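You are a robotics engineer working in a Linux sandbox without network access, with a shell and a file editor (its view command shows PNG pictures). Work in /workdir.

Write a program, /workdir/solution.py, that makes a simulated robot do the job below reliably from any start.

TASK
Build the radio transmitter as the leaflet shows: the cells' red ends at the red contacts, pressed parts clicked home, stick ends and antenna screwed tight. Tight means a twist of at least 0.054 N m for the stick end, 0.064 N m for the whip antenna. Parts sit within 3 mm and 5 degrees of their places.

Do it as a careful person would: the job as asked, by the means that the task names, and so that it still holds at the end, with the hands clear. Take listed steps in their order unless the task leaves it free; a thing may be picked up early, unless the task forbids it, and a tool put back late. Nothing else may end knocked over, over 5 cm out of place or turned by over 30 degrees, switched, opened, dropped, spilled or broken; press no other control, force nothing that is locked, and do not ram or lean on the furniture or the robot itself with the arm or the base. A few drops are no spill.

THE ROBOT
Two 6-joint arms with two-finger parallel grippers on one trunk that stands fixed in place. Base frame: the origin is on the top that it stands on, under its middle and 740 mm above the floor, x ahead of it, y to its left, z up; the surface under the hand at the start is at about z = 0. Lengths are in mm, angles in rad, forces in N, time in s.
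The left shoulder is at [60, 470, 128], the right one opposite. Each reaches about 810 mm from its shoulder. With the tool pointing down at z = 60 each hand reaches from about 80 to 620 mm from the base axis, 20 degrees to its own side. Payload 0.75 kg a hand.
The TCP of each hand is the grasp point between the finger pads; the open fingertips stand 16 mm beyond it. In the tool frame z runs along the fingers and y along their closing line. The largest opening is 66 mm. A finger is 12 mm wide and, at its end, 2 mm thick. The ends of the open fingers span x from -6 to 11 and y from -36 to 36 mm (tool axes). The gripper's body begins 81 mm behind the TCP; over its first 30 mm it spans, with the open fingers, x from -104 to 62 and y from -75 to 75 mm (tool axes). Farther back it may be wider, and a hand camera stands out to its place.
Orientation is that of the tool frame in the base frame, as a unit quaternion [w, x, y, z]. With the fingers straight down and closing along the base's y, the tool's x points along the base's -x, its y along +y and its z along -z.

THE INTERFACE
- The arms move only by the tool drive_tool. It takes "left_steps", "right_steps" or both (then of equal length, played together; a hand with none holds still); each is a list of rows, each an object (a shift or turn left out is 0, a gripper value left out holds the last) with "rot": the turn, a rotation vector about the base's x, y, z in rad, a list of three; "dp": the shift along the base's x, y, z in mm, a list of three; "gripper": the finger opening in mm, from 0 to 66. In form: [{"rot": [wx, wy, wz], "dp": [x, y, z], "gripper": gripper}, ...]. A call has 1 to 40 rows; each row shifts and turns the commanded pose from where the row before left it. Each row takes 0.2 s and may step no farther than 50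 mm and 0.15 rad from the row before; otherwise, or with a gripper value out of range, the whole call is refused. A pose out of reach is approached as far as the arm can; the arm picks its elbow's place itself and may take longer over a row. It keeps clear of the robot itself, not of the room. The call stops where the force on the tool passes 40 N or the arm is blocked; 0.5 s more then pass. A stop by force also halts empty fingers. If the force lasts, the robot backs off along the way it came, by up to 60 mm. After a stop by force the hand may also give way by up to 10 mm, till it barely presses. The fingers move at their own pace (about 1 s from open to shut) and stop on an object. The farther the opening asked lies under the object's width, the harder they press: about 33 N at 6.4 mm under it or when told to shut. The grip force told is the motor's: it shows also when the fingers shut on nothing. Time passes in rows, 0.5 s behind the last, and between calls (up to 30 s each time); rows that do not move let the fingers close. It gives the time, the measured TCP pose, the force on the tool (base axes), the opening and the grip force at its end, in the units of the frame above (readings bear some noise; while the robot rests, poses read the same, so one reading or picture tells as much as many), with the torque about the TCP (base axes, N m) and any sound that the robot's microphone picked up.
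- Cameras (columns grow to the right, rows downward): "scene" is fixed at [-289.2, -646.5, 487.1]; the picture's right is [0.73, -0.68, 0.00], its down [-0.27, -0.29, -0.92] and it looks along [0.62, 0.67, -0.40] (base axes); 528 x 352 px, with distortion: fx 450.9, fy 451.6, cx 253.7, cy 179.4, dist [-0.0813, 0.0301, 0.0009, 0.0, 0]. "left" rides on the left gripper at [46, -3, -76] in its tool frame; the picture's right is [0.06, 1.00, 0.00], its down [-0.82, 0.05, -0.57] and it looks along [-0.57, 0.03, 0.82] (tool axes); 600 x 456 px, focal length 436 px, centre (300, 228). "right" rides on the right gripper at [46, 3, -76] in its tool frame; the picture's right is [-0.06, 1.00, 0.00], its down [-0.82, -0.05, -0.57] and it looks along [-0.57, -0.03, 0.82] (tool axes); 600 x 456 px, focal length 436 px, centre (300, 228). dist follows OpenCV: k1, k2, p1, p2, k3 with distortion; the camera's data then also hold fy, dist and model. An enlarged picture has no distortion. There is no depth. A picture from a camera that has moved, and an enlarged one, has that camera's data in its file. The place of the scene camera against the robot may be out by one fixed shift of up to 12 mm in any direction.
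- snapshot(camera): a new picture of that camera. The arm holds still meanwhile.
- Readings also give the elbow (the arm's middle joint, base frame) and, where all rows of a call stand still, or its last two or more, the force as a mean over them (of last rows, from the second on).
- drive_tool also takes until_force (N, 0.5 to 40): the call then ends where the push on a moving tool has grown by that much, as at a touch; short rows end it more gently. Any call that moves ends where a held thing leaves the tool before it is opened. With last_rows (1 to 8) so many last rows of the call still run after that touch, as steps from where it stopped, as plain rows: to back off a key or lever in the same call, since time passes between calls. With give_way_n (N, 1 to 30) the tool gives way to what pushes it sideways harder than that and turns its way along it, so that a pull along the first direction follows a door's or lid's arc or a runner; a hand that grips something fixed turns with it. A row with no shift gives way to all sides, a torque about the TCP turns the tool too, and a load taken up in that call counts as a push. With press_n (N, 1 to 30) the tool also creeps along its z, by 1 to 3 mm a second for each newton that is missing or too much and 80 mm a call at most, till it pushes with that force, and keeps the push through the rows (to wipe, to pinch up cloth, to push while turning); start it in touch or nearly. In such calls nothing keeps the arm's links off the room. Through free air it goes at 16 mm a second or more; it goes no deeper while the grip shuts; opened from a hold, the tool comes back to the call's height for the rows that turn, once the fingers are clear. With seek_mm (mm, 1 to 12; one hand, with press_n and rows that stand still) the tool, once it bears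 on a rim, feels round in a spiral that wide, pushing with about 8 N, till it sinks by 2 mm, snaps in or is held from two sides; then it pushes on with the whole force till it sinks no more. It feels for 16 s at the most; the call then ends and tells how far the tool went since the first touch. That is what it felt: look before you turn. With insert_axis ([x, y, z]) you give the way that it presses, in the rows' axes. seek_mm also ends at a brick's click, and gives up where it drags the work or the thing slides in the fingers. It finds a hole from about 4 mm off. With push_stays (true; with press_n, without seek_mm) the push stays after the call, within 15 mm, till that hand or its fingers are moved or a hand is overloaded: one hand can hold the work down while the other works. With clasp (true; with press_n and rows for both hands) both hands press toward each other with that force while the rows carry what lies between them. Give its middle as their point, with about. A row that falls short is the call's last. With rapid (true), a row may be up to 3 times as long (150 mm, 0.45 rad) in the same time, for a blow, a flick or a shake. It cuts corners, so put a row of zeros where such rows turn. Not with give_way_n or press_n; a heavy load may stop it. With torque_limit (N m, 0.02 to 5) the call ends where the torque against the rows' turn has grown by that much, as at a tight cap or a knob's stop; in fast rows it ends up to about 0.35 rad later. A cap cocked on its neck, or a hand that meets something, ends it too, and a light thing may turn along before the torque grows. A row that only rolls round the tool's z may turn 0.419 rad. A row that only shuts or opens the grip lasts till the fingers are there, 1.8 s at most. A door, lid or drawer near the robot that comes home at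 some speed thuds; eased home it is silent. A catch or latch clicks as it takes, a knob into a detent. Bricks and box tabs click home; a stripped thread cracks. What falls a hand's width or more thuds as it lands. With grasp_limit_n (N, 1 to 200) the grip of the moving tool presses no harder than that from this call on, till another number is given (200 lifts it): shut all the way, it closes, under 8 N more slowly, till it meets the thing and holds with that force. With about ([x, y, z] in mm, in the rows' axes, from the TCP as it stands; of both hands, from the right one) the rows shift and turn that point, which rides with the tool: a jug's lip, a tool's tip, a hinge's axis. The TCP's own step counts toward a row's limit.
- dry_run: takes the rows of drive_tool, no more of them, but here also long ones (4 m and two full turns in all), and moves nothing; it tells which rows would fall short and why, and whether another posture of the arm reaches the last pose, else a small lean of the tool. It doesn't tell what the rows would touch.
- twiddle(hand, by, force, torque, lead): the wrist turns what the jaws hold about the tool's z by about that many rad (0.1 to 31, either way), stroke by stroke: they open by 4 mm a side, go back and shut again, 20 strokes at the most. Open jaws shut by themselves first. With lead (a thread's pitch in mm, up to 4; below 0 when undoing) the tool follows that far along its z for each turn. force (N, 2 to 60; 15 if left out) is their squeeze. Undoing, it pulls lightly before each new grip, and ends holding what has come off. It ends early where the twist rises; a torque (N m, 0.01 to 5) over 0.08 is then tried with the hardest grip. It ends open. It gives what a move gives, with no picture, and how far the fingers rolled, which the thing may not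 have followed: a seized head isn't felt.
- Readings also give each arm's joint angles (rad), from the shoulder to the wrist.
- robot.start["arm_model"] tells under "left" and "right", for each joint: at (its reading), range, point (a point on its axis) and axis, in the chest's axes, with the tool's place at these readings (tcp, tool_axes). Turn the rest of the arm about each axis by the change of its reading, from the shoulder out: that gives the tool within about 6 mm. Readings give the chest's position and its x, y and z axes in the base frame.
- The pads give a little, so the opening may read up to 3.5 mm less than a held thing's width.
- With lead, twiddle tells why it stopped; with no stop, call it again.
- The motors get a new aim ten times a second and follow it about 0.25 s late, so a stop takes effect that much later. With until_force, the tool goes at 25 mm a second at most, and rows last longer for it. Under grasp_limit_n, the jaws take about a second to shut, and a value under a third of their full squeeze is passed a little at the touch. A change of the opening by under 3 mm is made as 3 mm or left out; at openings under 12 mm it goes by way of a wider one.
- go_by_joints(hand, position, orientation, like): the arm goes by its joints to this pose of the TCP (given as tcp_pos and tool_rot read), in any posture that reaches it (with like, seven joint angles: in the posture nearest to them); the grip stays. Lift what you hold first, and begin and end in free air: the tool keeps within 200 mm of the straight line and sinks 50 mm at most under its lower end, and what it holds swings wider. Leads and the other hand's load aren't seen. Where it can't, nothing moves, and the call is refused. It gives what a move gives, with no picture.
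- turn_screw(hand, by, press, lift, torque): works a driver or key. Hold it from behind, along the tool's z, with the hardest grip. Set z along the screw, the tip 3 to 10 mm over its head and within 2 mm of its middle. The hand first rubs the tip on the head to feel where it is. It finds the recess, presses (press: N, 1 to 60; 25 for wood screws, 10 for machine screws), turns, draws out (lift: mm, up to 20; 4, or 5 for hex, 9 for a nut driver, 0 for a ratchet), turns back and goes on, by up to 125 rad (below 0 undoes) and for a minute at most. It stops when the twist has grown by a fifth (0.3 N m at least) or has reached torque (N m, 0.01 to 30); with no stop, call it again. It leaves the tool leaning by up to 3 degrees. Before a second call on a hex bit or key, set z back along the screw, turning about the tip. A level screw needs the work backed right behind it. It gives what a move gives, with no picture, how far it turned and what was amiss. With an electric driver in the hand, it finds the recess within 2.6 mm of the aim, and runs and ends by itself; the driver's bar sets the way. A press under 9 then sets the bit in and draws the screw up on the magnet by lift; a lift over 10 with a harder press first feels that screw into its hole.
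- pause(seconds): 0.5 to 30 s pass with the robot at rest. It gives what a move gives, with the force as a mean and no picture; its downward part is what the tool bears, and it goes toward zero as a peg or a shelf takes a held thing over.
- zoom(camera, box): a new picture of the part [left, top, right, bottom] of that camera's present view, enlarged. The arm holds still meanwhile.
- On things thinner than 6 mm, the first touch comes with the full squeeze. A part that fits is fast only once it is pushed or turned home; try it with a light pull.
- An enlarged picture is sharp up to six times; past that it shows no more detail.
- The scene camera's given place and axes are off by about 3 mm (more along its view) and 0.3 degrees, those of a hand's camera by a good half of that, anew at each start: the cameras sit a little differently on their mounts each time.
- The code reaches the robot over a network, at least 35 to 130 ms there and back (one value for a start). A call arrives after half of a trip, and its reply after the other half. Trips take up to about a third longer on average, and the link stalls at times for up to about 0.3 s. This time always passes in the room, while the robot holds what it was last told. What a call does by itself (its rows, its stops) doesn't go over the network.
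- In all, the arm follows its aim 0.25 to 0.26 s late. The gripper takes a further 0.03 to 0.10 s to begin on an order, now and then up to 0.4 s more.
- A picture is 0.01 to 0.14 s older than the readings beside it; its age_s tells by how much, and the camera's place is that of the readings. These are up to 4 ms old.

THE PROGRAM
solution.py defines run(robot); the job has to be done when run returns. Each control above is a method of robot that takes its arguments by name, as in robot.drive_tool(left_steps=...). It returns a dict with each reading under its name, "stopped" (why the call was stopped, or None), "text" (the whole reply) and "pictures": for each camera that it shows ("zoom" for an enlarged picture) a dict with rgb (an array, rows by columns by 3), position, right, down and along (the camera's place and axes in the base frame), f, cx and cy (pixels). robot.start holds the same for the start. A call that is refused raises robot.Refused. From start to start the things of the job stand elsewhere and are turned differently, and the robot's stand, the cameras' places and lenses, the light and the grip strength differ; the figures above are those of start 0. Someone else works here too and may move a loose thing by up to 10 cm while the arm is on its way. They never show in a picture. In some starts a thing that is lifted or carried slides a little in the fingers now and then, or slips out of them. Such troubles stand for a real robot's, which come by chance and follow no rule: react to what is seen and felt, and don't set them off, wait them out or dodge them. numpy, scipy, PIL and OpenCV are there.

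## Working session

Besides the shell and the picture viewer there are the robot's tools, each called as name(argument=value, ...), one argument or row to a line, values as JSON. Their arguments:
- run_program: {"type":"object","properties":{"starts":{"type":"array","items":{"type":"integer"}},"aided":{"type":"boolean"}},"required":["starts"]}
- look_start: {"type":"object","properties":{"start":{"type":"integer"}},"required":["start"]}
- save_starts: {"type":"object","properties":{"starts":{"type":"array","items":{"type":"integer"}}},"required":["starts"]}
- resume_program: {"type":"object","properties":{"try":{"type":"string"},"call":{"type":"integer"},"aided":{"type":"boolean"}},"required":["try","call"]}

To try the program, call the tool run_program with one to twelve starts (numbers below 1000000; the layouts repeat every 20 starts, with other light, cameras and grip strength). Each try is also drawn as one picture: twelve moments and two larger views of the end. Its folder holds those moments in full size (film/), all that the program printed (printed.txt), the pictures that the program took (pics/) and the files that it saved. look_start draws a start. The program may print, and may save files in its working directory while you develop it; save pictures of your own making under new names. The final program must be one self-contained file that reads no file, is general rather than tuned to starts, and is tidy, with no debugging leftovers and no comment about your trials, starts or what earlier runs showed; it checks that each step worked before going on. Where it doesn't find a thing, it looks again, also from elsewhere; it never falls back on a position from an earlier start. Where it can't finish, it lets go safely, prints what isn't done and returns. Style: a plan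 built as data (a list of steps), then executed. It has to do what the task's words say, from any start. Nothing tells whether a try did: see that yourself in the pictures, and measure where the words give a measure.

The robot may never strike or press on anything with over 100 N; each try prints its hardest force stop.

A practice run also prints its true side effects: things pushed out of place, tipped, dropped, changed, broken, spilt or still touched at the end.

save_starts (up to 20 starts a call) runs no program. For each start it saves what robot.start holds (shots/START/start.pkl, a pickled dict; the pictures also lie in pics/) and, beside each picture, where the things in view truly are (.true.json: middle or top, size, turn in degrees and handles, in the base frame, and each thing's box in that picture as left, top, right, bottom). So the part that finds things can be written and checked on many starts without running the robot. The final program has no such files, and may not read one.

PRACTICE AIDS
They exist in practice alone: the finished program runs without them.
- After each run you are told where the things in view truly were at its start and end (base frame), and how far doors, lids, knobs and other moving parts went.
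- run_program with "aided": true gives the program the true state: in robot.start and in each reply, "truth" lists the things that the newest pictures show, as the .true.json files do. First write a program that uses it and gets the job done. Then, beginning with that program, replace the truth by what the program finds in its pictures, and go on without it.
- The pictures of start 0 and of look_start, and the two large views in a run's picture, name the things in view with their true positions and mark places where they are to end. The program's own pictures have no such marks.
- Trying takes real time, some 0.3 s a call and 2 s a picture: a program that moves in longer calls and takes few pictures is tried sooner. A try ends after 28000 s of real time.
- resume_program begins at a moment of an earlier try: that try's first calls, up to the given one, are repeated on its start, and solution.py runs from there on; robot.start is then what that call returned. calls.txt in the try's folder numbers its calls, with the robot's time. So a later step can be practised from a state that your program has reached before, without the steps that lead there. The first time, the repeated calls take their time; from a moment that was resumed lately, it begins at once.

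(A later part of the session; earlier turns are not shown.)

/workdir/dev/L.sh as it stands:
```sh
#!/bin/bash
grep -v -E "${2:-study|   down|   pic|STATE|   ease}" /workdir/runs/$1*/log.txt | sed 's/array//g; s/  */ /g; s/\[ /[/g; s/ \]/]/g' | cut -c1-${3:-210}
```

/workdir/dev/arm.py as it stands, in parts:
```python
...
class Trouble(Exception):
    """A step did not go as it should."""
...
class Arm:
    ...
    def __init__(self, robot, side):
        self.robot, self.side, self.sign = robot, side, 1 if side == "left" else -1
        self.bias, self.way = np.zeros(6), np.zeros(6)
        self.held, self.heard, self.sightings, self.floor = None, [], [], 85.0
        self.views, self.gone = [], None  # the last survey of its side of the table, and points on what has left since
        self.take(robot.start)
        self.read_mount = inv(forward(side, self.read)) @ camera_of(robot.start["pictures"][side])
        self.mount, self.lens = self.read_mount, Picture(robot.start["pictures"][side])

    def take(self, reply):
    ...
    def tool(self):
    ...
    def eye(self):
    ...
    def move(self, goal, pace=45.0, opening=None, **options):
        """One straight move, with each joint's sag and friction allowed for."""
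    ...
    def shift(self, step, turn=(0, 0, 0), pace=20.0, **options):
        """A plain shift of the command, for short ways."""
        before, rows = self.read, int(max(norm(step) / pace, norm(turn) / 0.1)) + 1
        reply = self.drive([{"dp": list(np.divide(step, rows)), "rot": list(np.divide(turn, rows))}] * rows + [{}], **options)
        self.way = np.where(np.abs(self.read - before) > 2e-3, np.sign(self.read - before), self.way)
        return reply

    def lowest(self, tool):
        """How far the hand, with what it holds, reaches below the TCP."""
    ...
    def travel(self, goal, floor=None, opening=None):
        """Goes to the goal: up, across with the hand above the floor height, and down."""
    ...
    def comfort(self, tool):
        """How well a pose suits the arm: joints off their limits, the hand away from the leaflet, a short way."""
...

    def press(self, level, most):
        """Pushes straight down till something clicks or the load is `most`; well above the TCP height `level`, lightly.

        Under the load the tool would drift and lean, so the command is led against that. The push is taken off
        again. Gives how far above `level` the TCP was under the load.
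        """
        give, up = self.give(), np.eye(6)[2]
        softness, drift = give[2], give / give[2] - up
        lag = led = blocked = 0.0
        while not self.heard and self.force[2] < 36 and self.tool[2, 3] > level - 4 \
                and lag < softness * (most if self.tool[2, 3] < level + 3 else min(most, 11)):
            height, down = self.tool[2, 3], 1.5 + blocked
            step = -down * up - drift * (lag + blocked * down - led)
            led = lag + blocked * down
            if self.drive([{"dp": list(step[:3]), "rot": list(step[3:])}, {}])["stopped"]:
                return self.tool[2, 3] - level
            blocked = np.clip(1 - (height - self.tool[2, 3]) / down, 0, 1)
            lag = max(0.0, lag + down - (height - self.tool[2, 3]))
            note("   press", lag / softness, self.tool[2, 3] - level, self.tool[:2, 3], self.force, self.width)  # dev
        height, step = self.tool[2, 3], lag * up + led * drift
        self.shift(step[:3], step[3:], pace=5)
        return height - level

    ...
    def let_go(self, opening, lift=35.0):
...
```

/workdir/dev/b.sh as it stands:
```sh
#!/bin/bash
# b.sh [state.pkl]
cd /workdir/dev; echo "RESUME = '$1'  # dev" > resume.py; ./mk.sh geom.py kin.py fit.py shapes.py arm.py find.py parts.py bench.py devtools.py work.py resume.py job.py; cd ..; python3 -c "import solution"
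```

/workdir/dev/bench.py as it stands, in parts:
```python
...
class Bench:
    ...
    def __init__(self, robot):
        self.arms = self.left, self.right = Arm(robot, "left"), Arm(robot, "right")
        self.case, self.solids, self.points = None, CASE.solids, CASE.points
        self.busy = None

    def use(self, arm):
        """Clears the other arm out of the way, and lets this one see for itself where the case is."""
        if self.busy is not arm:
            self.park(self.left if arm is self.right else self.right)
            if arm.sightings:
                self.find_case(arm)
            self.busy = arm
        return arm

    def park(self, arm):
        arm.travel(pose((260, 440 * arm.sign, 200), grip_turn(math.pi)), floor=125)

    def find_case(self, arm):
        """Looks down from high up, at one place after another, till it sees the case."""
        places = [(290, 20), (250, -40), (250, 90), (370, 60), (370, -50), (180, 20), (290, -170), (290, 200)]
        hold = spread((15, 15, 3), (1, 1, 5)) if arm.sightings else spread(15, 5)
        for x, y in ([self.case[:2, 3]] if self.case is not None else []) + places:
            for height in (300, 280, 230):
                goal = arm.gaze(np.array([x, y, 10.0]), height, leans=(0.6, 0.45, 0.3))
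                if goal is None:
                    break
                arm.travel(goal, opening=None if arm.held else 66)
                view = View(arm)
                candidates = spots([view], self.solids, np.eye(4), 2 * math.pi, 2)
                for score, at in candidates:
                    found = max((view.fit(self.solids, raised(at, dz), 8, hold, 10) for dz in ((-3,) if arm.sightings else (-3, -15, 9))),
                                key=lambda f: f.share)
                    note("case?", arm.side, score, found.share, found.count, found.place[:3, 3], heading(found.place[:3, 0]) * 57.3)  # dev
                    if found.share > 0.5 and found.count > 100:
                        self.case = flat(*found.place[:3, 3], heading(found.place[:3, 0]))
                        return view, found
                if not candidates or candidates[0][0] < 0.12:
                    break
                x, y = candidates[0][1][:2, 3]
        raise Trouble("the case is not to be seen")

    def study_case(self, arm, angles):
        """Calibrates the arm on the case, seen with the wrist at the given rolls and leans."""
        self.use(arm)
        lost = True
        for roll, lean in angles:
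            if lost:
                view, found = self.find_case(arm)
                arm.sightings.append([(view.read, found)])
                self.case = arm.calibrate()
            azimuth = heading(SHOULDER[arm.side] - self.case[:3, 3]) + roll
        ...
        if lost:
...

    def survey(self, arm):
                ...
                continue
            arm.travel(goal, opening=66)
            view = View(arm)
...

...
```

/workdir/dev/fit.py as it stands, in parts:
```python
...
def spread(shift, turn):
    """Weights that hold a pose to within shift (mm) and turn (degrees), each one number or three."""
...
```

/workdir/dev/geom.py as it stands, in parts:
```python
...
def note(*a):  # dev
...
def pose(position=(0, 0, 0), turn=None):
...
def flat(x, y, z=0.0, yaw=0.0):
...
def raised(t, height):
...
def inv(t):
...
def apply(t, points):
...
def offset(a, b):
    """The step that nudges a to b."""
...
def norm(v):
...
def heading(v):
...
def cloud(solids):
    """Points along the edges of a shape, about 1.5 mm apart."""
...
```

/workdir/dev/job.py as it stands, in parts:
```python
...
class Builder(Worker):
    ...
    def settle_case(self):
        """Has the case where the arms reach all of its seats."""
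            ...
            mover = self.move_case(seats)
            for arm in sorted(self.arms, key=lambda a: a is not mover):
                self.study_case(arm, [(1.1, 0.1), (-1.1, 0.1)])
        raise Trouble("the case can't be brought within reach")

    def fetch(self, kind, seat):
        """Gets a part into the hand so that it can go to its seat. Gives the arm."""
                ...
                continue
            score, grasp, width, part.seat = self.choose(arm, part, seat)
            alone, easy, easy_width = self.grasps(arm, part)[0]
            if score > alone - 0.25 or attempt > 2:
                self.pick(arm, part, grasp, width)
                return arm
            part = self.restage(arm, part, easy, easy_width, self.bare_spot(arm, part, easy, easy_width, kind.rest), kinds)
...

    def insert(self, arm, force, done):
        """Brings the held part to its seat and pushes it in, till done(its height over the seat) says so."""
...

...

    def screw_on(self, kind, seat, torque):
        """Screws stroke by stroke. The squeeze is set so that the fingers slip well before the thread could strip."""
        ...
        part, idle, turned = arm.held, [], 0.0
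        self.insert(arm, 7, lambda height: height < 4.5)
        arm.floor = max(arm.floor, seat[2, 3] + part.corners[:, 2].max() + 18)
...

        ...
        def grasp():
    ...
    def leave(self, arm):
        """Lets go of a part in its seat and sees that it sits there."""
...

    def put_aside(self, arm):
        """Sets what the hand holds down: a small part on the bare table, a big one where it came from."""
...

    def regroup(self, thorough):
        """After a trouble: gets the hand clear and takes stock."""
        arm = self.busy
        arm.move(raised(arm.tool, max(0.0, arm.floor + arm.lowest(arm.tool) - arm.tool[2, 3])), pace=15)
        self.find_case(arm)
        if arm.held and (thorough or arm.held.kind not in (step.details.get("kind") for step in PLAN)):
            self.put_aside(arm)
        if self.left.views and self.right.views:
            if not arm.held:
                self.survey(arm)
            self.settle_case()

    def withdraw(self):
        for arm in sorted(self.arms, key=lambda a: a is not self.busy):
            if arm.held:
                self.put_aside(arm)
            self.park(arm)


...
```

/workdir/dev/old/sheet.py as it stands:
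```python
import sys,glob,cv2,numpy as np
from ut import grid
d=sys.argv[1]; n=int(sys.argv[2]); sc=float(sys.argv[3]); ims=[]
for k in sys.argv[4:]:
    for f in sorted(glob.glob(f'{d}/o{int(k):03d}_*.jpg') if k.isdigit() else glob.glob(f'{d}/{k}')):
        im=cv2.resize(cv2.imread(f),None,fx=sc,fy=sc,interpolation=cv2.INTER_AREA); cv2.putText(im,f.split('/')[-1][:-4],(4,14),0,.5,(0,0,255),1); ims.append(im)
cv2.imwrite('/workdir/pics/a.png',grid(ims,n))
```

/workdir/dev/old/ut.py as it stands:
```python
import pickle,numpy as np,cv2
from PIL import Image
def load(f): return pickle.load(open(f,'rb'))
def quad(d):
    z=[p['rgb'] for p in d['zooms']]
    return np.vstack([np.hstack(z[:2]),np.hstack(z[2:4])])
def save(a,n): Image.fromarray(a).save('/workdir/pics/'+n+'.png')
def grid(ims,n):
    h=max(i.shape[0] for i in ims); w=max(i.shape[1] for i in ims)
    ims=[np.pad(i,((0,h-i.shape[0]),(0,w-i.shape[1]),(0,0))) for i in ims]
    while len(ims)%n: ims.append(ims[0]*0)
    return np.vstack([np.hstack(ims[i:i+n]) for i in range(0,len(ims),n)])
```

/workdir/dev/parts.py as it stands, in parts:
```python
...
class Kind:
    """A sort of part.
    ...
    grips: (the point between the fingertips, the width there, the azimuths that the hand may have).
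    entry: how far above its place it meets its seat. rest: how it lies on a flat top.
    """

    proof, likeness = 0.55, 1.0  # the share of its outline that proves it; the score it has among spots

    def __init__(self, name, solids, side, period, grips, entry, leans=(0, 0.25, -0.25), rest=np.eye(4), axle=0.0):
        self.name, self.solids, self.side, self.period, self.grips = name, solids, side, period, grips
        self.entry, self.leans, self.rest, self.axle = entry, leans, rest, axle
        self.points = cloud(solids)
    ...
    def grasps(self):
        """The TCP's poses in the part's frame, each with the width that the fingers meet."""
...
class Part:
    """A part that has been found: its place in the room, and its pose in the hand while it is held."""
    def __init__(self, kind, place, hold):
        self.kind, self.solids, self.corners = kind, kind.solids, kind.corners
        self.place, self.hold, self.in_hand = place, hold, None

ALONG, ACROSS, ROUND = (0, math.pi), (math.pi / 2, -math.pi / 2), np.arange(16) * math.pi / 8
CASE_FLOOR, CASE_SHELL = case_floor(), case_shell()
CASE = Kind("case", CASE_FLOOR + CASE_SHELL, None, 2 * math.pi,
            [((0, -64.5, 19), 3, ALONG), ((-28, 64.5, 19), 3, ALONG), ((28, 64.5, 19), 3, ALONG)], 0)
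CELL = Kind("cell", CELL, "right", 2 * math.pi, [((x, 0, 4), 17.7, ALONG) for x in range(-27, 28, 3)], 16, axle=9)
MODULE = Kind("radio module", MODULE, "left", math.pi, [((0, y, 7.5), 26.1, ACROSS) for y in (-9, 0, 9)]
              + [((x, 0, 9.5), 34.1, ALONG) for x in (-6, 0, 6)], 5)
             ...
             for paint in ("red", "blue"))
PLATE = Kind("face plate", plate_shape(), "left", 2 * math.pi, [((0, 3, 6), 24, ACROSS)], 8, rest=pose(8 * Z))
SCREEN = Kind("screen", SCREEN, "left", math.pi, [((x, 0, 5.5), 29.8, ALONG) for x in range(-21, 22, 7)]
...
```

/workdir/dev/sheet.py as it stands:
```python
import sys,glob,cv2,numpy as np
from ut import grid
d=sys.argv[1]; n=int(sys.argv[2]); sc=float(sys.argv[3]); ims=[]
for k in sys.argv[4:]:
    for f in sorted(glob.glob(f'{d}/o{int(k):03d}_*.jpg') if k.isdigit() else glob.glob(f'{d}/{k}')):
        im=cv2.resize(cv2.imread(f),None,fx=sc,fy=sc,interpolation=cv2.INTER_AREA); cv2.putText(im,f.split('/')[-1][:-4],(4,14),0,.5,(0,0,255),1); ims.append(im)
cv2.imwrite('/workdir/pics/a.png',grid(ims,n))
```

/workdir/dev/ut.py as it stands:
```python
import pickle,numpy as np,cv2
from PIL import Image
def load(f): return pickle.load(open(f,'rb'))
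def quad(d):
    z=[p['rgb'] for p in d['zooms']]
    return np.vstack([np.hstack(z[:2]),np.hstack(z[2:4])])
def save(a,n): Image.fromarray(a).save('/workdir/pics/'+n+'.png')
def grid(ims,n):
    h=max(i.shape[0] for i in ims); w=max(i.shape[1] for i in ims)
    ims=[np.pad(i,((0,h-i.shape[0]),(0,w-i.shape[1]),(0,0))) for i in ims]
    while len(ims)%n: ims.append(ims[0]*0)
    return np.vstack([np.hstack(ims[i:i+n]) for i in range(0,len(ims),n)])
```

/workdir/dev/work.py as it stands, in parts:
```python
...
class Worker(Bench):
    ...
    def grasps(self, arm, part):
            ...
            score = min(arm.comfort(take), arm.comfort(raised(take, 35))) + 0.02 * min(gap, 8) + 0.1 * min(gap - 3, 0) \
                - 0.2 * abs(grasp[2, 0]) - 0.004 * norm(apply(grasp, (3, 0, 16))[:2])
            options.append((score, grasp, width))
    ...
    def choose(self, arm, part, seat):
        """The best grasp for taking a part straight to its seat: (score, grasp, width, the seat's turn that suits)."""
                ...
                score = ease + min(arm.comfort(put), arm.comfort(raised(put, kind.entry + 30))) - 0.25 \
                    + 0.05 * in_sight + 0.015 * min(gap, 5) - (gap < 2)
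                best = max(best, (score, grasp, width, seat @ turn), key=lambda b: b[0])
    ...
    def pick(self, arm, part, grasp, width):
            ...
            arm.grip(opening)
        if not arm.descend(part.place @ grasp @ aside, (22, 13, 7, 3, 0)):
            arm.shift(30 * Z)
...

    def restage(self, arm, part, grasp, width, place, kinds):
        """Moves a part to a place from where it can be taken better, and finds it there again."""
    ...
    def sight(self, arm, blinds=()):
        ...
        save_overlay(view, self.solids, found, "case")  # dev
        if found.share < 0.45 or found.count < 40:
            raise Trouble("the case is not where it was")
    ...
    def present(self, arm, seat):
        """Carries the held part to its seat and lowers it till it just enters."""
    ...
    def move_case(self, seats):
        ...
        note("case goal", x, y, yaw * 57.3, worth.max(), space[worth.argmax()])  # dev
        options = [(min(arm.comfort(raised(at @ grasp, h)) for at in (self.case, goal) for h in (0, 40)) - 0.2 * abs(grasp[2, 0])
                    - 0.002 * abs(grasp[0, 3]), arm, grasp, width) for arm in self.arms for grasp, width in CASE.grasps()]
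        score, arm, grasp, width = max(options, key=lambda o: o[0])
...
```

```bash
cd /workdir; dev/L.sh 029 'study|   ease|STATE' 150 | awk '/===== second cell/,/spot/' | head -70 | cut -c1-130;  dev/L.sh 029 'study|   ease|STATE|  down|  press' 150 | awk '/===== blue/,/===== end/' | head -42
```

```text
===== second cell real 188 cpu 10 sim 210.1
candidates [(0.84, 9, ([176., -176.]))]
inspect cell 9 [175.67 -175.74 3.] [0.98 0.94 0.13 0.11 0.98 0.93] 108 [173.87 -173.8 -1.51] [-0.03 0.04 76.77]
 pic 10
choose 0.34 17.7 [3. 0. 20.] [-1. 0. 0.] [1. 0. 0.] pick alone 0.28
hover [7. 7.] 1.0 147 [0.52 0.54 0.51 0.14 -0.03 -0.15] [174.4 -173.26 -1.01] [0.06 -0.08 76.62]
 pic 11
 down 22 [0.28 0.47 0.59 -0.22 -0.12 0.06] [0.2 0.6 2.6]
 down 13 [0.4 0.06 0.6 -0.16 -0.23 -0.03] [-0.1 0.4 2.5]
 down 7 [-0.18 -0.59 -0.24 -0.24 -0.18 -0.12] [1. 0.8 3.6]
 down 3 [0.06 0.06 0.28 -0.31 -0.19 -0.06] [-0.2 -0.2 3.]
 down 0 [0.06 0.52 0.35 -0.15 -0.24 -0.04] [0.7 0.3 3.5]
gripped 16.6 17.7 [-0.9 -1.7 2.]
in hand 0.96 117 [0.28 -0.47 -2.78 -0.12 -0.44 0.3] [3.77 -0.38 17.57] 16.6
 pic 12
sight [0.74] 256 [0.08 -0.07 0.4 0.04 -0.02 0.02]
 pic 13
 down 36 [1.98 -0.36 3.14 0.56 -0.05 -0.09] [0.9 1.2 2.7]
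 down 28 [0.84 -1.07 -0.1 0.57 -0.06 -0.28] [0.4 0.7 2.8]
 down 22 [0.13 0.06 0.52 0.55 -0.03 -0.39] [0.8 0.4 2.5]
in hand 0.91 108 [0.7 -0.05 -0.7 0.42 -0.16 0.1] [4.47 -0.43 16.87] 16.6
 pic 14
sight [0.67] 220 [-0.1 -0.13 0.18 -0.03 -0.02 -0.05]
 pic 15
 down 19.5 [0.17 0.09 -0.28 0.77 -0.43 -0.42] [0.6 -0.3 3.]
 down 18.6 [-0.03 -0.42 -1.15 0.69 -0.39 -0.42] [-0.4 -2.8 1.4]
 down 15.5 [-0.16 -0.77 -0.96 0.43 -0.28 -0.43] [-2.6 -5.7 2.]
 down 13.5 [-0.28 -0.01 0.75 0.59 -0.38 -0.37] [-2.4 -6.4 3.1]
 press 1.07 14.3 [292. 25.74] [-3.7 -8.3 5.4] 16.6
 press 2.58 13.98 [292. 25.64] [-0.3 -2.5 5.9] 16.6
 press 0.96 9.27 [291.96 24.57] [-3.6 -8.4 3.5] 16.6
 press 0.43 7.0 [292.5 24.46] [0.6 1.5 7.5] 16.6
 press 1.4 6.9 [292.43 24.42] [0.2 -1. 8.8] 16.6
 press 2.43 5.94 [292.71 24.27] [0.8 1.7 10.5] 16.6
 press 3.11 4.82 [292.82 24.39] [0. -0.5 7.5] 16.6
 press 4.47 4.82 [292.82 24.39] [0. -2.9 10.4] 16.6
 press 6.15 4.74 [292.82 24.38] [-3. -7.2 10.9] 16.6
 press 7.46 4.16 [293.08 24.45] [1.3 1.5 15.9] 16.6
 press 8.99 4.11 [293.08 24.54] [-3.9 -11.4 14.4] 16.6
 press 10.5 3.82 [293.09 24.66] [-3.4 -10.5 15.7] 16.6
 press 12.15 3.82 [293. 24.67] [0.5 0.4 19.3] 16.6
pressed 3.82 []
in hand 0.65 78 [-1.27 -0.15 -0.48 0.35 -2.18 -0.17] [3.2 -0.58 16.39] 16.6
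 pic 16
sight [0.07 0.21 0.19] 70 [2.29 -2.6 0.45 0.05 -0.04 2.33]
 pic 17
TROUBLE second cell the case is not where it was
case? right 0.11 0.14 26 [92.75 -32.84 -0.22] -169.13
case? right 0.1 0.09 19 [140.91 -53.97 -0.1] -118.47
case? right 0.13 0.29 39 [81.97 -20.73 0.04] 5.09
case? right 0.12 0.11 23 [85.86 24.07 0.1] 178.98
case? right 0.15 0.15 12 [142.08 -55.25 -0.05] 122.45
case? right 0.12 0.12 10 [172.68 -78.96 -0.04] -179.1
case? right 0.09 0.06 12 [150.31 53.49 -0.05] 90.34
case? right 0.08 0.08 14 [97.88 -43.5 0.14] 179.67
case? right 0.08 0.09 14 [98.58 -20.6 -0.24] -179.99
case? right 0.09 0.17 13 [236.21 -45.9 0.13] 139.43
case? right 0.08 0.13 11 [254.47 -0.56 -0.02] 179.99
case? right 0.16 0.19 19 [171.83 -14.04 -0.05] -177.87
case? right 0.16 0.77 94 [182.77 -5.65 -0.41] 11.85
case? right 0.08 0.21 16 [244.89 -41.2 -0.02] -69.05
case? right 0.09 0.19 14 [251.21 13.06 -0.27] 41.19
TROUBLE second cell the case is not to be seen
case? right 0.11 0.06 13 [126.54 -49.86 -0.15] -138.11
case? right 0.1 0.08 15 [95.49 -23.47 0.02] -178.29
case? right 0.13 0.25 34 [82.04 -21.51 -0.02] 5.35
case? right 0.12 0.13 25 [82.1 22.02 0.15] -178.29
case? right 0.15 0.18 13 [142.83 -56.32 -0.1] 122.5
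case? right 0.11 0.15 12 [172.23 -80.83 -0.04] 179.58
case? right 0.09 0.19 39 [138.12 58.5 0.75] 103.43
===== blue gimbal real 626 cpu 40 sim 607.0
candidates [(0.49, 0.0, ([328., -320.]))]
inspect blue gimbal 0.0 [328.03 -320.08 3.] [0.87 0.82 0.03 0. 0.87 0.82] 241 [324.97 -322.39 4.76] [0.02 0.06 50.93]
 pic 43
choose 0.32 45.8 [-0. 6.87 25.76] [0. -0.97 0.25] [0. 1. 0.] pick alone 0.33
hover [7. 7.] 0.0 1 [0.01 0.04 0.01 -0.01 -0. 0.] [324.98 -322.35 4.77] [0.01 0.07 50.93]
 pic 44
TROUBLE blue gimbal the blue gimbal has moved
case? right 0.52 0.74 315 [243.89 -21.62 0.26] -169.82
case ease 20.33 [243.89 -21.62 0.26] -169.82
candidates [(0.56, 0.0, ([362., -275.]))]
inspect blue gimbal 0.0 [362.29 -275.16 3.] [0.87 0.82 0.04 0.01 0.44 0.4] 213 [363.3 -273.02 4.93] [0.01 0.07 51.]
 pic 45
choose 0.32 45.8 [-0. 6.87 25.76] [0. -0.97 0.25] [0. 1. 0.] pick alone 0.28
hover [7. 7.] 0.82 311 [-0.49 0.32 -0.45 -0.05 -0.14 -0.] [362.81 -272.7 4.48] [-0.09 -0.04 51.]
 pic 46
gripped 44.9 45.8 [1.7 1.6 5.5]
in hand 0.64 336 [-0.94 -0.57 -0.97 0.12 -0.54 0.17] [0.08 -0.73 25.16] 44.9
 pic 47
sight [0.79] 538 [-0.26 -0.08 -0.53 -0.08 0.09 -0.08]
 pic 48
in hand 0.61 311 [-0.08 -0.03 -0.01 0.02 -0.18 0.09] [-0. -0.76 25.15] 44.9
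 pic 49
sight [0.81] 427 [0.07 0.05 -0.2 0.01 0.03 -0.02]
 pic 50
pressed -0.23 []
sight [0.7] 549 [-0.29 0.18 0.09 0.01 0.06 -0.04]
 pic 51
set 0.6 301 [-0.31 0.25 -0.61 -0.36 -0.32 -0.]
 pic 52
===== face plate real 724 cpu 44 sim 694.0
case? left 0.49 0.73 361 [249.08 -19.55 -0.46] -169.63
candidates [(0.52, 0.0, ([304., 309.]))]
inspect face plate 0.0 [303.81 308.53 11.] [0.96 0.91 0.42 0.36 0.96 0.91] 351 [303.48 308.74 13.6] [-0.15 0.09 -72.84]
 pic 53
choose 0.33 24 [-0. 6. 22.] [0. -1. 0.] [1. 0. 0.] pick alone 0.34
hover [7. 7.] 0.98 181 [0.14 0.25 -0.21 -0.04 0.03 -0.03] [303.62 308.99 13.38] [-0.21 0.08 -72.86]
 pic 54
gripped 23.1 24 [-0.6 1.3 3.5]
in hand 0.91 255 [-0.66 -0.6 -0.21 0.41 -0.34 0.11] [5.57 -0.59 21.56] 23.1
 pic 55
sight [1.] 28 [0.03 -0.82 -0.72 0.04 0.01 0.02]
```

```bash
cd /workdir/dev; python3 sheet.py ../runs/029_start0 3 0.8 12 14 15 16 17 56
```

```text
(no output)
```

View /workdir/pics/a.png

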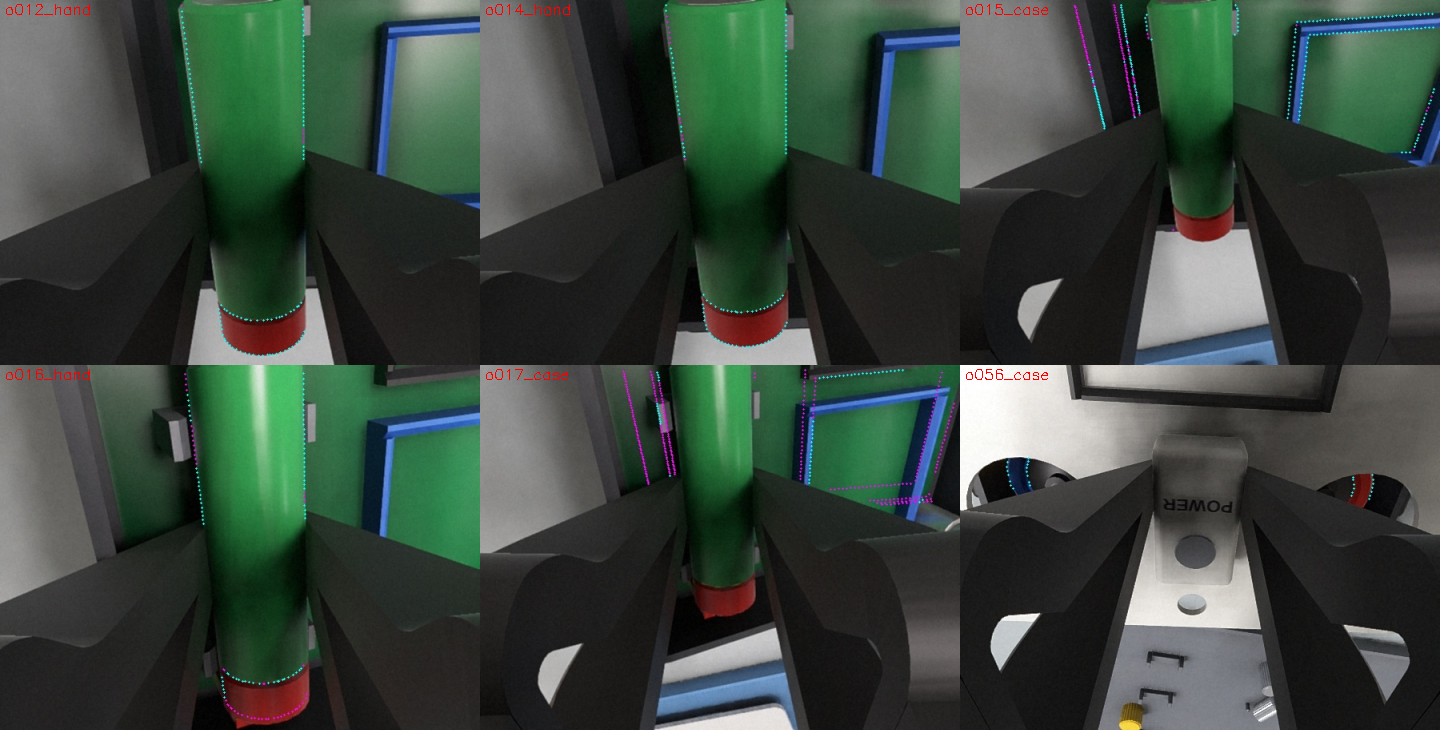

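```bash
cd /workdir/dev; cat > ed.py <<'E'
def sub(f,a,b,n=1):
    s=open(f).read(); assert a in s,(f,a); open(f,'w').write(s.replace(a,b) if n==0 else s.replace(a,b,n))
def cut(f,a,b,new):
    s=open(f).read(); i=s.index(a); j=s.index(b,i) if b else len(s); open(f,'w').write(s[:i]+new+s[j:])
E
python3 - <<'E'
from ed import *
sub('arm.py','''    def press(self, level, most):
        """Pushes straight down till something clicks or the load is `most`; well above the TCP height `level`, lightly.
''','''    def press(self, level, entered, most):
        """Pushes straight down till something clicks or the load is `most`; lightly while the TCP is more than
        `entered` above its level at the end of the way.
''')
sub('arm.py','''self.tool[2, 3] < level + 3 else min(most, 11)''','''self.tool[2, 3] < level + entered else min(most, 8)''')
sub('arm.py','''* rows + [{}], **options)
        self.way = np.where''','''* rows, **options)
        self.way = np.where''')
sub('arm.py','''        self.take(robot.start)
''','''        self.frame = np.eye(4)  # from where the other arm sees the case to where this one does
        self.take(robot.start)
''')
cut('bench.py','    def use(','    def park(','''    def other(self, arm):
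        return self.left if arm is self.right else self.right

    def use(self, arm):
        """Clears the other arm out of the way, and lets this one see for itself where the case is, if it is free."""
        if self.busy is not arm:
            self.park(self.other(arm))
            self.busy = arm
            if arm.sightings:
                before = flat(*self.case[:3, 3], heading(self.case[:3, 0]))
                if arm.held:
                    self.case = arm.frame @ before
                else:
                    self.find_case(arm)
                    miss = offset(before, self.case)
                    if norm(miss[:3]) < 12 and abs(miss[5]) < 0.05:
                        arm.frame, self.other(arm).frame = self.case @ inv(before), before @ inv(self.case)
        return arm

''')
sub('bench.py','arm.travel(goal, opening=None if arm.held else 66)','arm.travel(goal, opening=66)')
sub('work.py','''found.share < 0.45 or found.count < 40:''','''found.share < (0.45 if found.count > 50 else 0.7) or found.count < 12:''')
sub('work.py','''(22, 13, 7, 3, 0)):''','''(22, 13, 7, 3, 0) if gaps.min() < 4 else (15, 5, 0)):''')
sub('work.py','''- 0.004 * norm(apply(grasp, (3, 0, 16))[:2])''','''- 0.004 * norm(apply(grasp, (3 - part.kind.beyond, 0, 16))[:2])''')
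sub('parts.py','''rest=np.eye(4), axle=0.0):''','''rest=np.eye(4), axle=0.0,
                 beyond=0.0):''')
sub('parts.py','''self.entry, self.leans, self.rest, self.axle = entry, leans, rest, axle''','''self.entry, self.leans, self.rest, self.axle, self.beyond = entry, leans, rest, axle, beyond''')
sub('parts.py','''rest: how it lies on a flat top.
''','''rest: how it lies on a flat top.
    axle: the height of the axis that it rolls on. beyond: how far its middle should lie beyond the fingers,
    seen from the hand's camera, for the best view of it and of its seat.
''')
sub('parts.py','''range(-27, 28, 3)], 16, axle=9)''','''range(-27, 28, 3)], 16,
            axle=9, beyond=6)''')
sub('parts.py','''ACROSS)], 8, rest=pose(8 * Z))''','''ACROSS)], 8, rest=pose(8 * Z))''')
sub('work.py','''+ 0.05 * in_sight + 0.015''','''+ 0.05 * in_sight + 0.1 * (kind is PLATE and at[1, 0] > 0) + 0.015''')
cut('parts.py','CASE = Kind("case"','CELL = Kind','''WALL_GRIPS = [((0, -64.5, 19), 3, ALONG), ((-28, 64.5, 19), 3, ALONG), ((28, 64.5, 19), 3, ALONG)]
BOSS_GRIPS = [((0, 3, 36), 24, ACROSS)]
''')
sub('bench.py','''None, CASE.solids, CASE.points''','''None, CASE_FLOOR + CASE_SHELL, cloud(CASE_FLOOR + CASE_SHELL)''')
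sub('work.py','''        options = [(min(arm.comfort(raised(at @ grasp, h))''','''        kind = Kind("case", self.solids, None, 2 * math.pi, BOSS_GRIPS if PLATE in self.mounted else WALL_GRIPS, 0)
        options = [(min(arm.comfort(raised(at @ grasp, h))''')
sub('work.py','''- 0.002 * abs(grasp[0, 3]), arm, grasp, width) for arm in self.arms for grasp, width in CASE.grasps()]''','''- 0.002 * abs(grasp[0, 3]) - 0.2 * bool(arm.held), arm, grasp, width)
                   for arm in self.arms for grasp, width in kind.grasps()]''')
sub('work.py','''        self.use(arm)
        part = Part(CASE, self.case, spread(1.5, 0.5))''','''        if self.use(arm).held:
            self.put_aside(arm)
        part = Part(kind, self.case, spread(1.5, 0.5))''')
s=open('job.py').read(); i=s.index('    def put_aside'); j=s.index('    def regroup'); pa=s[i:j]; open('job.py','w').write(s[:i]+s[j:])
sub('work.py','    def restage(',pa+'    def restage(')
cut('job.py','    def regroup','    def withdraw','''    def regroup(self, thorough):
        """After a trouble: gets the hand clear and takes stock. A held part is kept unless it is to be thorough."""
        arm = self.busy
        arm.move(raised(arm.tool, max(0.0, arm.floor + arm.lowest(arm.tool) - arm.tool[2, 3])), pace=15)
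        if arm.held and arm.held.seat is None:
            self.put_aside(arm)
        if arm.held:
            self.use(self.other(arm))
        else:
            self.find_case(arm)
        for arm in self.arms:
            if arm.held and thorough:
                self.put_aside(self.use(arm))
        if self.left.views and self.right.views:
            self.settle_case()

''')
sub('job.py','''            for arm in sorted(self.arms, key=lambda a: a is not mover):
                self.study_case(arm, [(1.1, 0.1), (-1.1, 0.1)])''','''            for arm in mover, self.other(mover):
                if not arm.held:
                    self.study_case(arm, [(1.1, 0.1), (-1.1, 0.1)])''')
sub('parts.py','''self.place, self.hold, self.in_hand = place, hold, None''','''self.place, self.hold, self.in_hand, self.seat = place, hold, None, None''')
sub('job.py','''            score, grasp, width, part.seat = self.choose(arm, part, seat)''','''            score, grasp, width, turned_seat = self.choose(arm, part, seat)''')
sub('job.py','''                self.pick(arm, part, grasp, width)
                return arm''','''                part.seat = turned_seat
                self.pick(arm, part, grasp, width)
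                return arm''')
cut('job.py','    def insert(','    def screw_on','''    def insert(self, arm, force):
        """Brings the held part to its seat and pushes it in. Gives how far above its place it ends."""
        part = arm.held
        entered = max(3.5, part.kind.entry * 0.55)
        for attempt in range(2):
            arm.heard = []
            height = arm.press(self.present(arm, part.seat)[2, 3], entered, force)
            note("pressed", height, arm.heard)  # dev
            if height < entered or arm.heard:
                return height
            arm.shift((part.kind.entry + 25) * Z, pace=5)
        raise Trouble("the %s doesn't enter its seat" % part.kind.name)

    def click_in(self, kind, seat):
        arm = self.fetch(kind, seat)
        for attempt in range(2):
            height = arm.press(arm.tool[2, 3], 4, 40) if attempt else self.insert(arm, 34)
            if any("snap" in sound or "click" in sound for sound in arm.heard):
                return self.leave(arm)
        arm.let_go(arm.held.width + 6)
        raise Trouble("the %s doesn't click home" % kind.name)

    def lay_in(self, kind, seat):
        arm = self.fetch(kind, seat)
        self.insert(arm, 12)
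        self.leave(arm)

''')
sub('job.py','''self.insert(arm, 7, lambda height: height < 4.5)''','''self.insert(arm, 7)''')
sub('job.py','''            height = arm.press(arm.tool[2, 3], 4, 40) if attempt else self.insert(arm, 34)
''','''            arm.press(arm.tool[2, 3], 4, 40) if attempt else self.insert(arm, 34)
''')
E
./b.sh
```

```text
(no output)
```

run_program(
  starts=[0],
  aided=true,
)

```text
start 0: the program ran to its end; ended at 1332 s after 956 calls; force stops 0; side effects: none; picture: runs/030_start0/film.png
truly, at the start (base frame, mm): transmitter case middle [273.0, 32.0, 22.0], turned 84.0 degrees; red gimbal middle [395.0, -198.0, 28.0], turned -90.0 degrees; blue gimbal middle [318.0, -327.0, 28.0], turned 140.0 degrees; face plate middle [303.0, 302.0, 19.0], turned -74.0 degrees; screen middle [181.0, 314.0, 12.0], turned -74.0 degrees; radio module middle [225.0, 193.0, 14.0], turned 120.0 degrees; stick end middle [325.0, -185.0, 16.0], turned -90.0 degrees; trim knob middle [238.0, -260.0, 13.0], turned 175.0 degrees; round cell middle [169.0, -178.0, 9.0], turned 76.0 degrees; stick end middle [341.0, -229.0, 12.0], turned -171.0 degrees; trim knob middle [433.0, -356.0, 13.0], turned -27.0 degrees; round cell middle [166.0, -311.0, 9.0], turned -83.0 degrees; whip antenna middle [395.0, -344.0, 40.0], turned -90.0 degrees; transmitter leaflet middle [562.0, -17.0, 133.0], turned -90.0 degrees; gimbal tray middle [325.0, -263.0, 8.0], turned -90.0 degrees; face plate tray middle [268.0, 292.0, 7.0], turned -74.0 degrees
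truly, at the end (base frame, mm): transmitter case middle [248.0, -23.0, 22.0], turned 91.0 degrees; red gimbal middle [229.0, -74.0, 28.0], turned 1.0 degrees; blue gimbal middle [227.0, 26.0, 28.0], turned 1.0 degrees; face plate middle [248.0, -23.0, 36.0], turned 91.0 degrees; screen middle [284.0, -22.0, 39.0], turned -89.0 degrees; stick end middle [229.0, -74.0, 52.0], turned -109.0 degrees; trim knob middle [195.0, -98.0, 43.0], turned 161.0 degrees; stick end middle [227.0, 26.0, 52.0], turned -135.0 degrees; trim knob middle [192.0, 50.0, 43.0], turned 159.0 degrees; whip antenna middle [194.0, -24.0, 71.0], turned -111.0 degrees; face plate tray middle [268.0, 292.0, 7.0], turned -74.0 degrees; gimbal tray middle [319.0, -267.0, 8.0], turned -90.0 degrees
first stick end: the stick end is not where it was put
the transmitter is built
```

run_program(
  starts=[1],
  aided=true,
)

```text
start 1: the program ran to its end; ended at 611 s after 430 calls; force stops 0; side effects: none; picture: runs/031_start1/film.png
truly, at the start (base frame, mm): transmitter case middle [235.0, -2.0, 22.0], turned -127.0 degrees; red gimbal middle [364.0, -188.0, 28.0], turned -91.0 degrees; blue gimbal middle [362.0, -268.0, 28.0], turned -91.0 degrees; face plate middle [300.0, 261.0, 19.0], turned -85.0 degrees; screen middle [183.0, 295.0, 12.0], turned -85.0 degrees; radio module middle [206.0, 189.0, 14.0], turned -130.0 degrees; stick end middle [294.0, -174.0, 16.0], turned -91.0 degrees; trim knob middle [275.0, -312.0, 13.0], turned -26.0 degrees; round cell middle [191.0, -277.0, 15.0], turned -80.0 degrees; stick end middle [262.0, -207.0, 12.0], turned 73.0 degrees; trim knob middle [431.0, -348.0, 8.0], turned 24.0 degrees; round cell middle [208.0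, -353.0, 18.0], turned 31.0 degrees; whip antenna middle [361.0, -334.0, 40.0], turned -91.0 degrees; gimbal tray middle [292.0, -252.0, 8.0], turned -91.0 degrees; transmitter leaflet middle [537.0, -95.0, 133.0], turned -88.0 degrees; face plate tray middle [265.0, 257.0, 7.0], turned -85.0 degrees
truly, at the end (base frame, mm): transmitter case middle [256.0, -22.0, 22.0], turned -171.0 degrees; red gimbal middle [364.0, -188.0, 28.0], turned -91.0 degrees; blue gimbal middle [362.0, -268.0, 28.0], turned -91.0 degrees; face plate middle [300.0, 261.0, 19.0], turned -85.0 degrees; screen middle [183.0, 283.0, 12.0], turned -84.0 degrees; radio module middle [103.0, 142.0, 9.0], turned -158.0 degrees; stick end middle [294.0, -174.0, 16.0], turned -91.0 degrees; trim knob middle [275.0, -312.0, 13.0], turned -26.0 degrees; round cell middle [291.0, 21.0, 19.0], turned -172.0 degrees; stick end middle [263.0, -205.0, 11.0], turned 75.0 degrees; trim knob middle [431.0, -348.0, 8.0], turned 24.0 degrees; round cell middle [208.0, 9.0, 19.0], turned -172.0 degrees; whip antenna middle [361.0, -334.0, 40.0], turned -91.0 degrees; face plate tray middle [265.0, 257.0, 7.0], turned -85.0 degrees; gimbal tray middle [293.0, -252.0, 8.0], turned -91.0 degrees; transmitter leaflet middle [537.0, -95.0, 133.0], turned -88.0 degrees
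first cell: the cell slipped out of the fingers
first cell: the fingers met something beside the cell
radio module: the radio module doesn't enter its seat
radio module: the case is not where it was
radio module: the radio module has moved
radio module: the fingers missed the radio module
not done: radio module, red gimbal, blue gimbal, face plate, screen, first trim knob, second trim knob, first stick end, second stick end, whip antenna
```

```bash
cd /workdir; ls -ld --time-style=full-iso runs/03*/solution.py runs/03*/log.txt; for r in 030 031; do dev/L.sh $r 'study|   down|   pic|   ease|   press|STATE|case\?|twist' 130 | grep -v -E "^(hover|gripped|in hand|sight|choose|inspect|candidates|regrip| SAID)" | head -100; done
```

```text
-rw-r--r-- 1 agent agent 43737 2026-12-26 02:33:11.838635877 +0000 runs/030_start0/log.txt
-rw-r--r-- 1 agent agent 88712 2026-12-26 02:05:56.934938207 +0000 runs/030_start0/solution.py
-rw-r--r-- 1 agent agent 19276 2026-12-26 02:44:49.713294252 +0000 runs/031_start1/log.txt
-rw-r--r-- 1 agent agent 88712 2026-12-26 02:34:17.082981381 +0000 runs/031_start1/solution.py
===== look round with the left hand real 0 cpu 0 sim 0
===== look round with the right hand real 52 cpu 1 sim 44.3
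===== set the case within reach real 93 cpu 3 sim 89.8
case ease -44.67 [275.35 36.78 -0.03] 85.15
case goal 260.0 -20.0 90.01 24.96 18.0
case grasp 0.19 left [-3. -64.5 35.] [1. 0. 0.]
set down [-0.44 0.75 0.39 0.24 -0.02 0.44] [-2.8 3.9 -3.] stopped in row 8 (left hand): the force on the tool changed by as much a
case ease 14.38 [254.02 -20.93 -0.01] 89.59
===== first cell real 148 cpu 6 sim 150.4
pressed 0.13 ['snap']
set 0.75 158 [-0.24 -0.01 0.43 -0.38 -1.51 -0.3]
===== second cell real 216 cpu 9 sim 200.6
pressed 0.3 ['snap']
set 0.56 100 [-0.06 0. 0.67 0.11 -0.59 -0.74]
===== radio module real 279 cpu 11 sim 248.7
pressed -1.46 ['snap']
set 0.9 147 [0.05 -0.22 -0.99 0.76 -0.13 -0.41]
===== red gimbal real 342 cpu 14 sim 299.7
pressed -0.69 []
set 0.78 347 [-0.22 -0.65 -0.59 -0.14 -0.74 -0.13]
===== blue gimbal real 413 cpu 16 sim 361.4
pressed 0.51 []
set 0.64 318 [-0.27 0.22 -0.64 0.13 -0.11 -0.05]
===== face plate real 482 cpu 18 sim 412.6
pressed -0.09 ['snap']
set 0.73 164 [0.24 -0.01 0.54 -0.26 0.04 -0.14]
===== screen real 553 cpu 20 sim 470.7
pressed -0.98 ['snap']
set 0.64 204 [0.41 1.02 1.14 4.24 0.56 -1.02]
===== first trim knob real 606 cpu 22 sim 517.2
pressed -0.02 ['snap']
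set 0.7 169 [0.41 0.56 0.03 -0.05 0.39 0.13]
===== second trim knob real 656 cpu 23 sim 562.5
pressed 0.45 ['snap']
set 0.63 160 [0.29 -0.43 -0.05 0.02 0.37 -0.]
===== first stick end real 725 cpu 25 sim 615.1
ends [0.019, 0.158] [345.03 -222.51 5.49] 63.14
lean grasp -0.13 -0.14
spot 0.68 [348. -414. 0.]
set down [0.71 -0.83 -0.9 -0.15 0.22 -0.13] [0.3 0.5 1.9] stopped in row 9 (right hand): the force on the tool changed by as much 
ends [0.383, 0.01] [350.06 -415.36 0.] 67.6
lean grasp -1.97 0.18
spot 0.74 [330. -414. 0.]
set down [0.81 -1.34 -0.22 -0.18 -0.18 -0.26] [-1.8 0.1 3.7] stopped in row 9 (right hand): the force on the tool changed by as mu
ends [0.016, 0.304] [330.59 -415.66 0.11] 157.46
lean grasp 16.0 0.19
spot 0.74 [332.26 -408.54 9.88]
set down [0.43 -1.17 0.65 0.24 0.31 0.07] [0.4 -1.4 2.] stopped in row 7 (right hand): the force on the tool changed by as much as
TROUBLE first stick end the stick end is not where it was put
case ease 11.7 [252.98 -14.58 0.82] 89.77
pressed 0.21 []
tight 20.43 0.01 0.11
set 0.65 81 [-0.45 0.3 -0.12 -0.14 -0.1 0.03]
===== second stick end real 1092 cpu 33 sim 919.6
pressed 2.6 []
tight 18.33 0.02 0.1
set 0.78 114 [-0.48 0.14 0.46 0.14 -0.46 0.02]
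===== whip antenna real 1332 cpu 39 sim 1117.6
pressed 2.94 []
tight 22.53 0.02 0.14
set 0.88 136 [0.43 0.36 -0.34 -0.96 0.15 -0.07]
===== end real 1634 cpu 41 sim 1332.2
===== look round with the left hand real 0 cpu 0 sim 0
===== look round with the right hand real 47 cpu 1 sim 45.2
===== set the case within reach real 74 cpu 3 sim 82.2
case ease 1.96 [227.62 -0.38 -0.07] -126.33
case goal 255.0 -20.0 180.01 28.99 45.0
case grasp 0.12 right [-31. 64.5 35.] [1. 0. 0.]
set down [0.08 -0.39 -1.2 0.15 0.09 -0.2] [0.9 1.1 -1.4] stopped in row 9 (right hand): the force on the tool changed by as much a
case ease 10.55 [276.17 -18.21 -0.06] 179.4
===== first cell real 128 cpu 6 sim 136.2
spot 0.72 [348. -432. 0.]
set down [0.3 0.8 -3.69 -0.28 0.16 -0.42] [-0.4 -0.4 4.7] None
spot 0.79 [348. -432. 0.]
TROUBLE first cell the cell slipped out of the fingers
case ease 20.54 [256.7 -20.65 -0.54] 179.7
TROUBLE first cell the fingers met something beside the cell
case ease 20.66 [256.84 -20.47 -0.47] 179.66
pressed 0.2 ['snap']
set 0.61 120 [-0.04 0.23 0.18 -0.23 -0.05 -0.06]
===== second cell real 272 cpu 15 sim 272.6
pressed -0.19 ['snap']
set 0.66 139 [0.06 0.21 0.51 -0.18 -0.08 -0.67]
===== radio module real 359 cpu 22 sim 348.5
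pressed 8.03 []
pressed 6.19 []
TROUBLE radio module the radio module doesn't enter its seat
case ease 17.62 [262.22 -21.62 -0.57] 179.65
TROUBLE radio module the case is not where it was
spot 0.6 [114. 144. 0.]
set down [-0.79 0.1 6.31 -0.3 0.03 -0.01] [-1. 1.6 0.5] stopped in row 4 (left hand): the force on the tool changed by as much as 
case ease 17.62 [262.22 -21.62 -0.57] 179.65
TROUBLE radio module the radio module has moved
case ease 8.79 [281.71 -19.18 0.06] 179.42
case goal 245.0 -20.0 190.01 28.59 15.0
case grasp 0.15 left [-3. -64.5 35.] [1. 0. 0.]
set down [0.13 -0.97 -0.79 -0.14 0.06 0.04] [-0.1 0.7 0.2] stopped in row 10 (left hand): the force on the tool changed by as much
case ease 2.26 [224.79 -23.49 -0.34] -170.04
case goal 245.0 -20.0 190.01 28.59 15.0
case grasp 0.14 right [-31. 64.5 35.] [1. 0. 0.]
set down [1.6 -0.7 0.23 0.43 -0.42 0.32] [1.4 1.2 -0.1] stopped in row 9 (right hand): the force on the tool changed by as much as
case ease 12.3 [267.47 -18.83 -0.12] -170.89
TROUBLE radio module the fingers missed the radio module
===== end real 632 cpu 38 sim 610.7
```

```bash
cd /workdir; sed -n '1,3p;125,175p' runs/030_start0/calls.txt | cut -c1-150; echo ...; sed -n '735,800p' runs/030_start0/calls.txt | cut -c1-120
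```

```text
1 2.2 s drive_tool
2 4.4 s drive_tool
3 4.5 s snapshot
125 195.2 s drive_tool
126 196.2 s drive_tool
127 197.1 s drive_tool
128 199.2 s drive_tool
129 200.6 s drive_tool
130 200.7 s snapshot
131 200.8 s zoom
132 204.1 s drive_tool
133 206.2 s drive_tool
134 206.3 s zoom
135 212.1 s drive_tool
136 213.2 s drive_tool
137 213.3 s zoom
138 214.4 s drive_tool
139 215.2 s drive_tool
140 216.0 s drive_tool
141 216.8 s drive_tool
142 217.6 s drive_tool
143 218.5 s drive_tool
144 219.7 s drive_tool
145 221.2 s drive_tool
146 222.6 s drive_tool
147 224.6 s drive_tool
148 225.8 s drive_tool
149 225.9 s zoom
150 226.0 s snapshot
151 226.9 s drive_tool
152 227.7 s drive_tool
153 228.4 s drive_tool
154 228.6 s zoom
155 228.7 s snapshot
156 229.8 s drive_tool
157 230.6 s drive_tool
158 231.3 s drive_tool
159 232.2 s drive_tool
160 233.0 s drive_tool
161 233.8 s drive_tool
162 234.8 s drive_tool
163 235.8 s drive_tool
164 236.8 s drive_tool
165 237.8 s drive_tool
166 238.8 s drive_tool
167 239.8 s drive_tool
168 240.8 s drive_tool
169 241.8 s drive_tool
170 242.8 s drive_tool
171 243.9 s drive_tool
172 244.9 s drive_tool
173 246.1 s drive_tool
174 247.3 s drive_tool
175 248.7 s drive_tool
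...
735 981.0 s drive_tool
736 982.0 s drive_tool
737 983.0 s drive_tool
738 984.0 s drive_tool
739 985.2 s drive_tool
740 986.4 s drive_tool
741 987.6 s drive_tool
742 996.2 s drive_tool
743 996.3 s snapshot
744 997.6 s drive_tool
745 998.4 s drive_tool
746 999.2 s drive_tool
747 1000.0 s drive_tool
748 1000.9 s drive_tool
749 1002.3 s drive_tool
750 1003.3 s drive_tool
751 1006.9 s drive_tool
752 1010.5 s drive_tool
753 1014.1 s drive_tool
754 1015.1 s drive_tool
755 1016.3 s drive_tool
756 1017.5 s drive_tool
757 1026.4 s drive_tool
758 1027.4 s drive_tool
759 1027.5 s snapshot
760 1028.8 s drive_tool
761 1029.8 s drive_tool
762 1030.6 s drive_tool
763 1031.4 s drive_tool
764 1032.2 s drive_tool
765 1033.8 s drive_tool
766 1034.9 s drive_tool
767 1038.5 s drive_tool
768 1042.1 s drive_tool
769 1045.7 s drive_tool
770 1046.7 s drive_tool
771 1048.8 s drive_tool
772 1050.1 s drive_tool
773 1059.1 s drive_tool
774 1060.1 s drive_tool
775 1060.2 s snapshot
776 1061.5 s drive_tool
777 1062.5 s drive_tool
778 1063.3 s drive_tool
779 1064.1 s drive_tool
780 1064.9 s drive_tool
781 1066.5 s drive_tool
782 1067.5 s drive_tool
783 1071.1 s drive_tool
784 1073.8 s drive_tool
785 1076.4 s drive_tool
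786 1079.0 s drive_tool
787 1080.8 s drive_tool
788 1082.0 s drive_tool
789 1083.2 s drive_tool
790 1084.4 s drive_tool
791 1093.2 s drive_tool
792 1094.2 s drive_tool
793 1094.3 s snapshot
794 1095.6 s drive_tool
795 1096.6 s drive_tool
796 1097.4 s drive_tool
797 1098.2 s drive_tool
798 1099.1 s drive_tool
799 1100.7 s drive_tool
800 1101.7 s drive_tool
```

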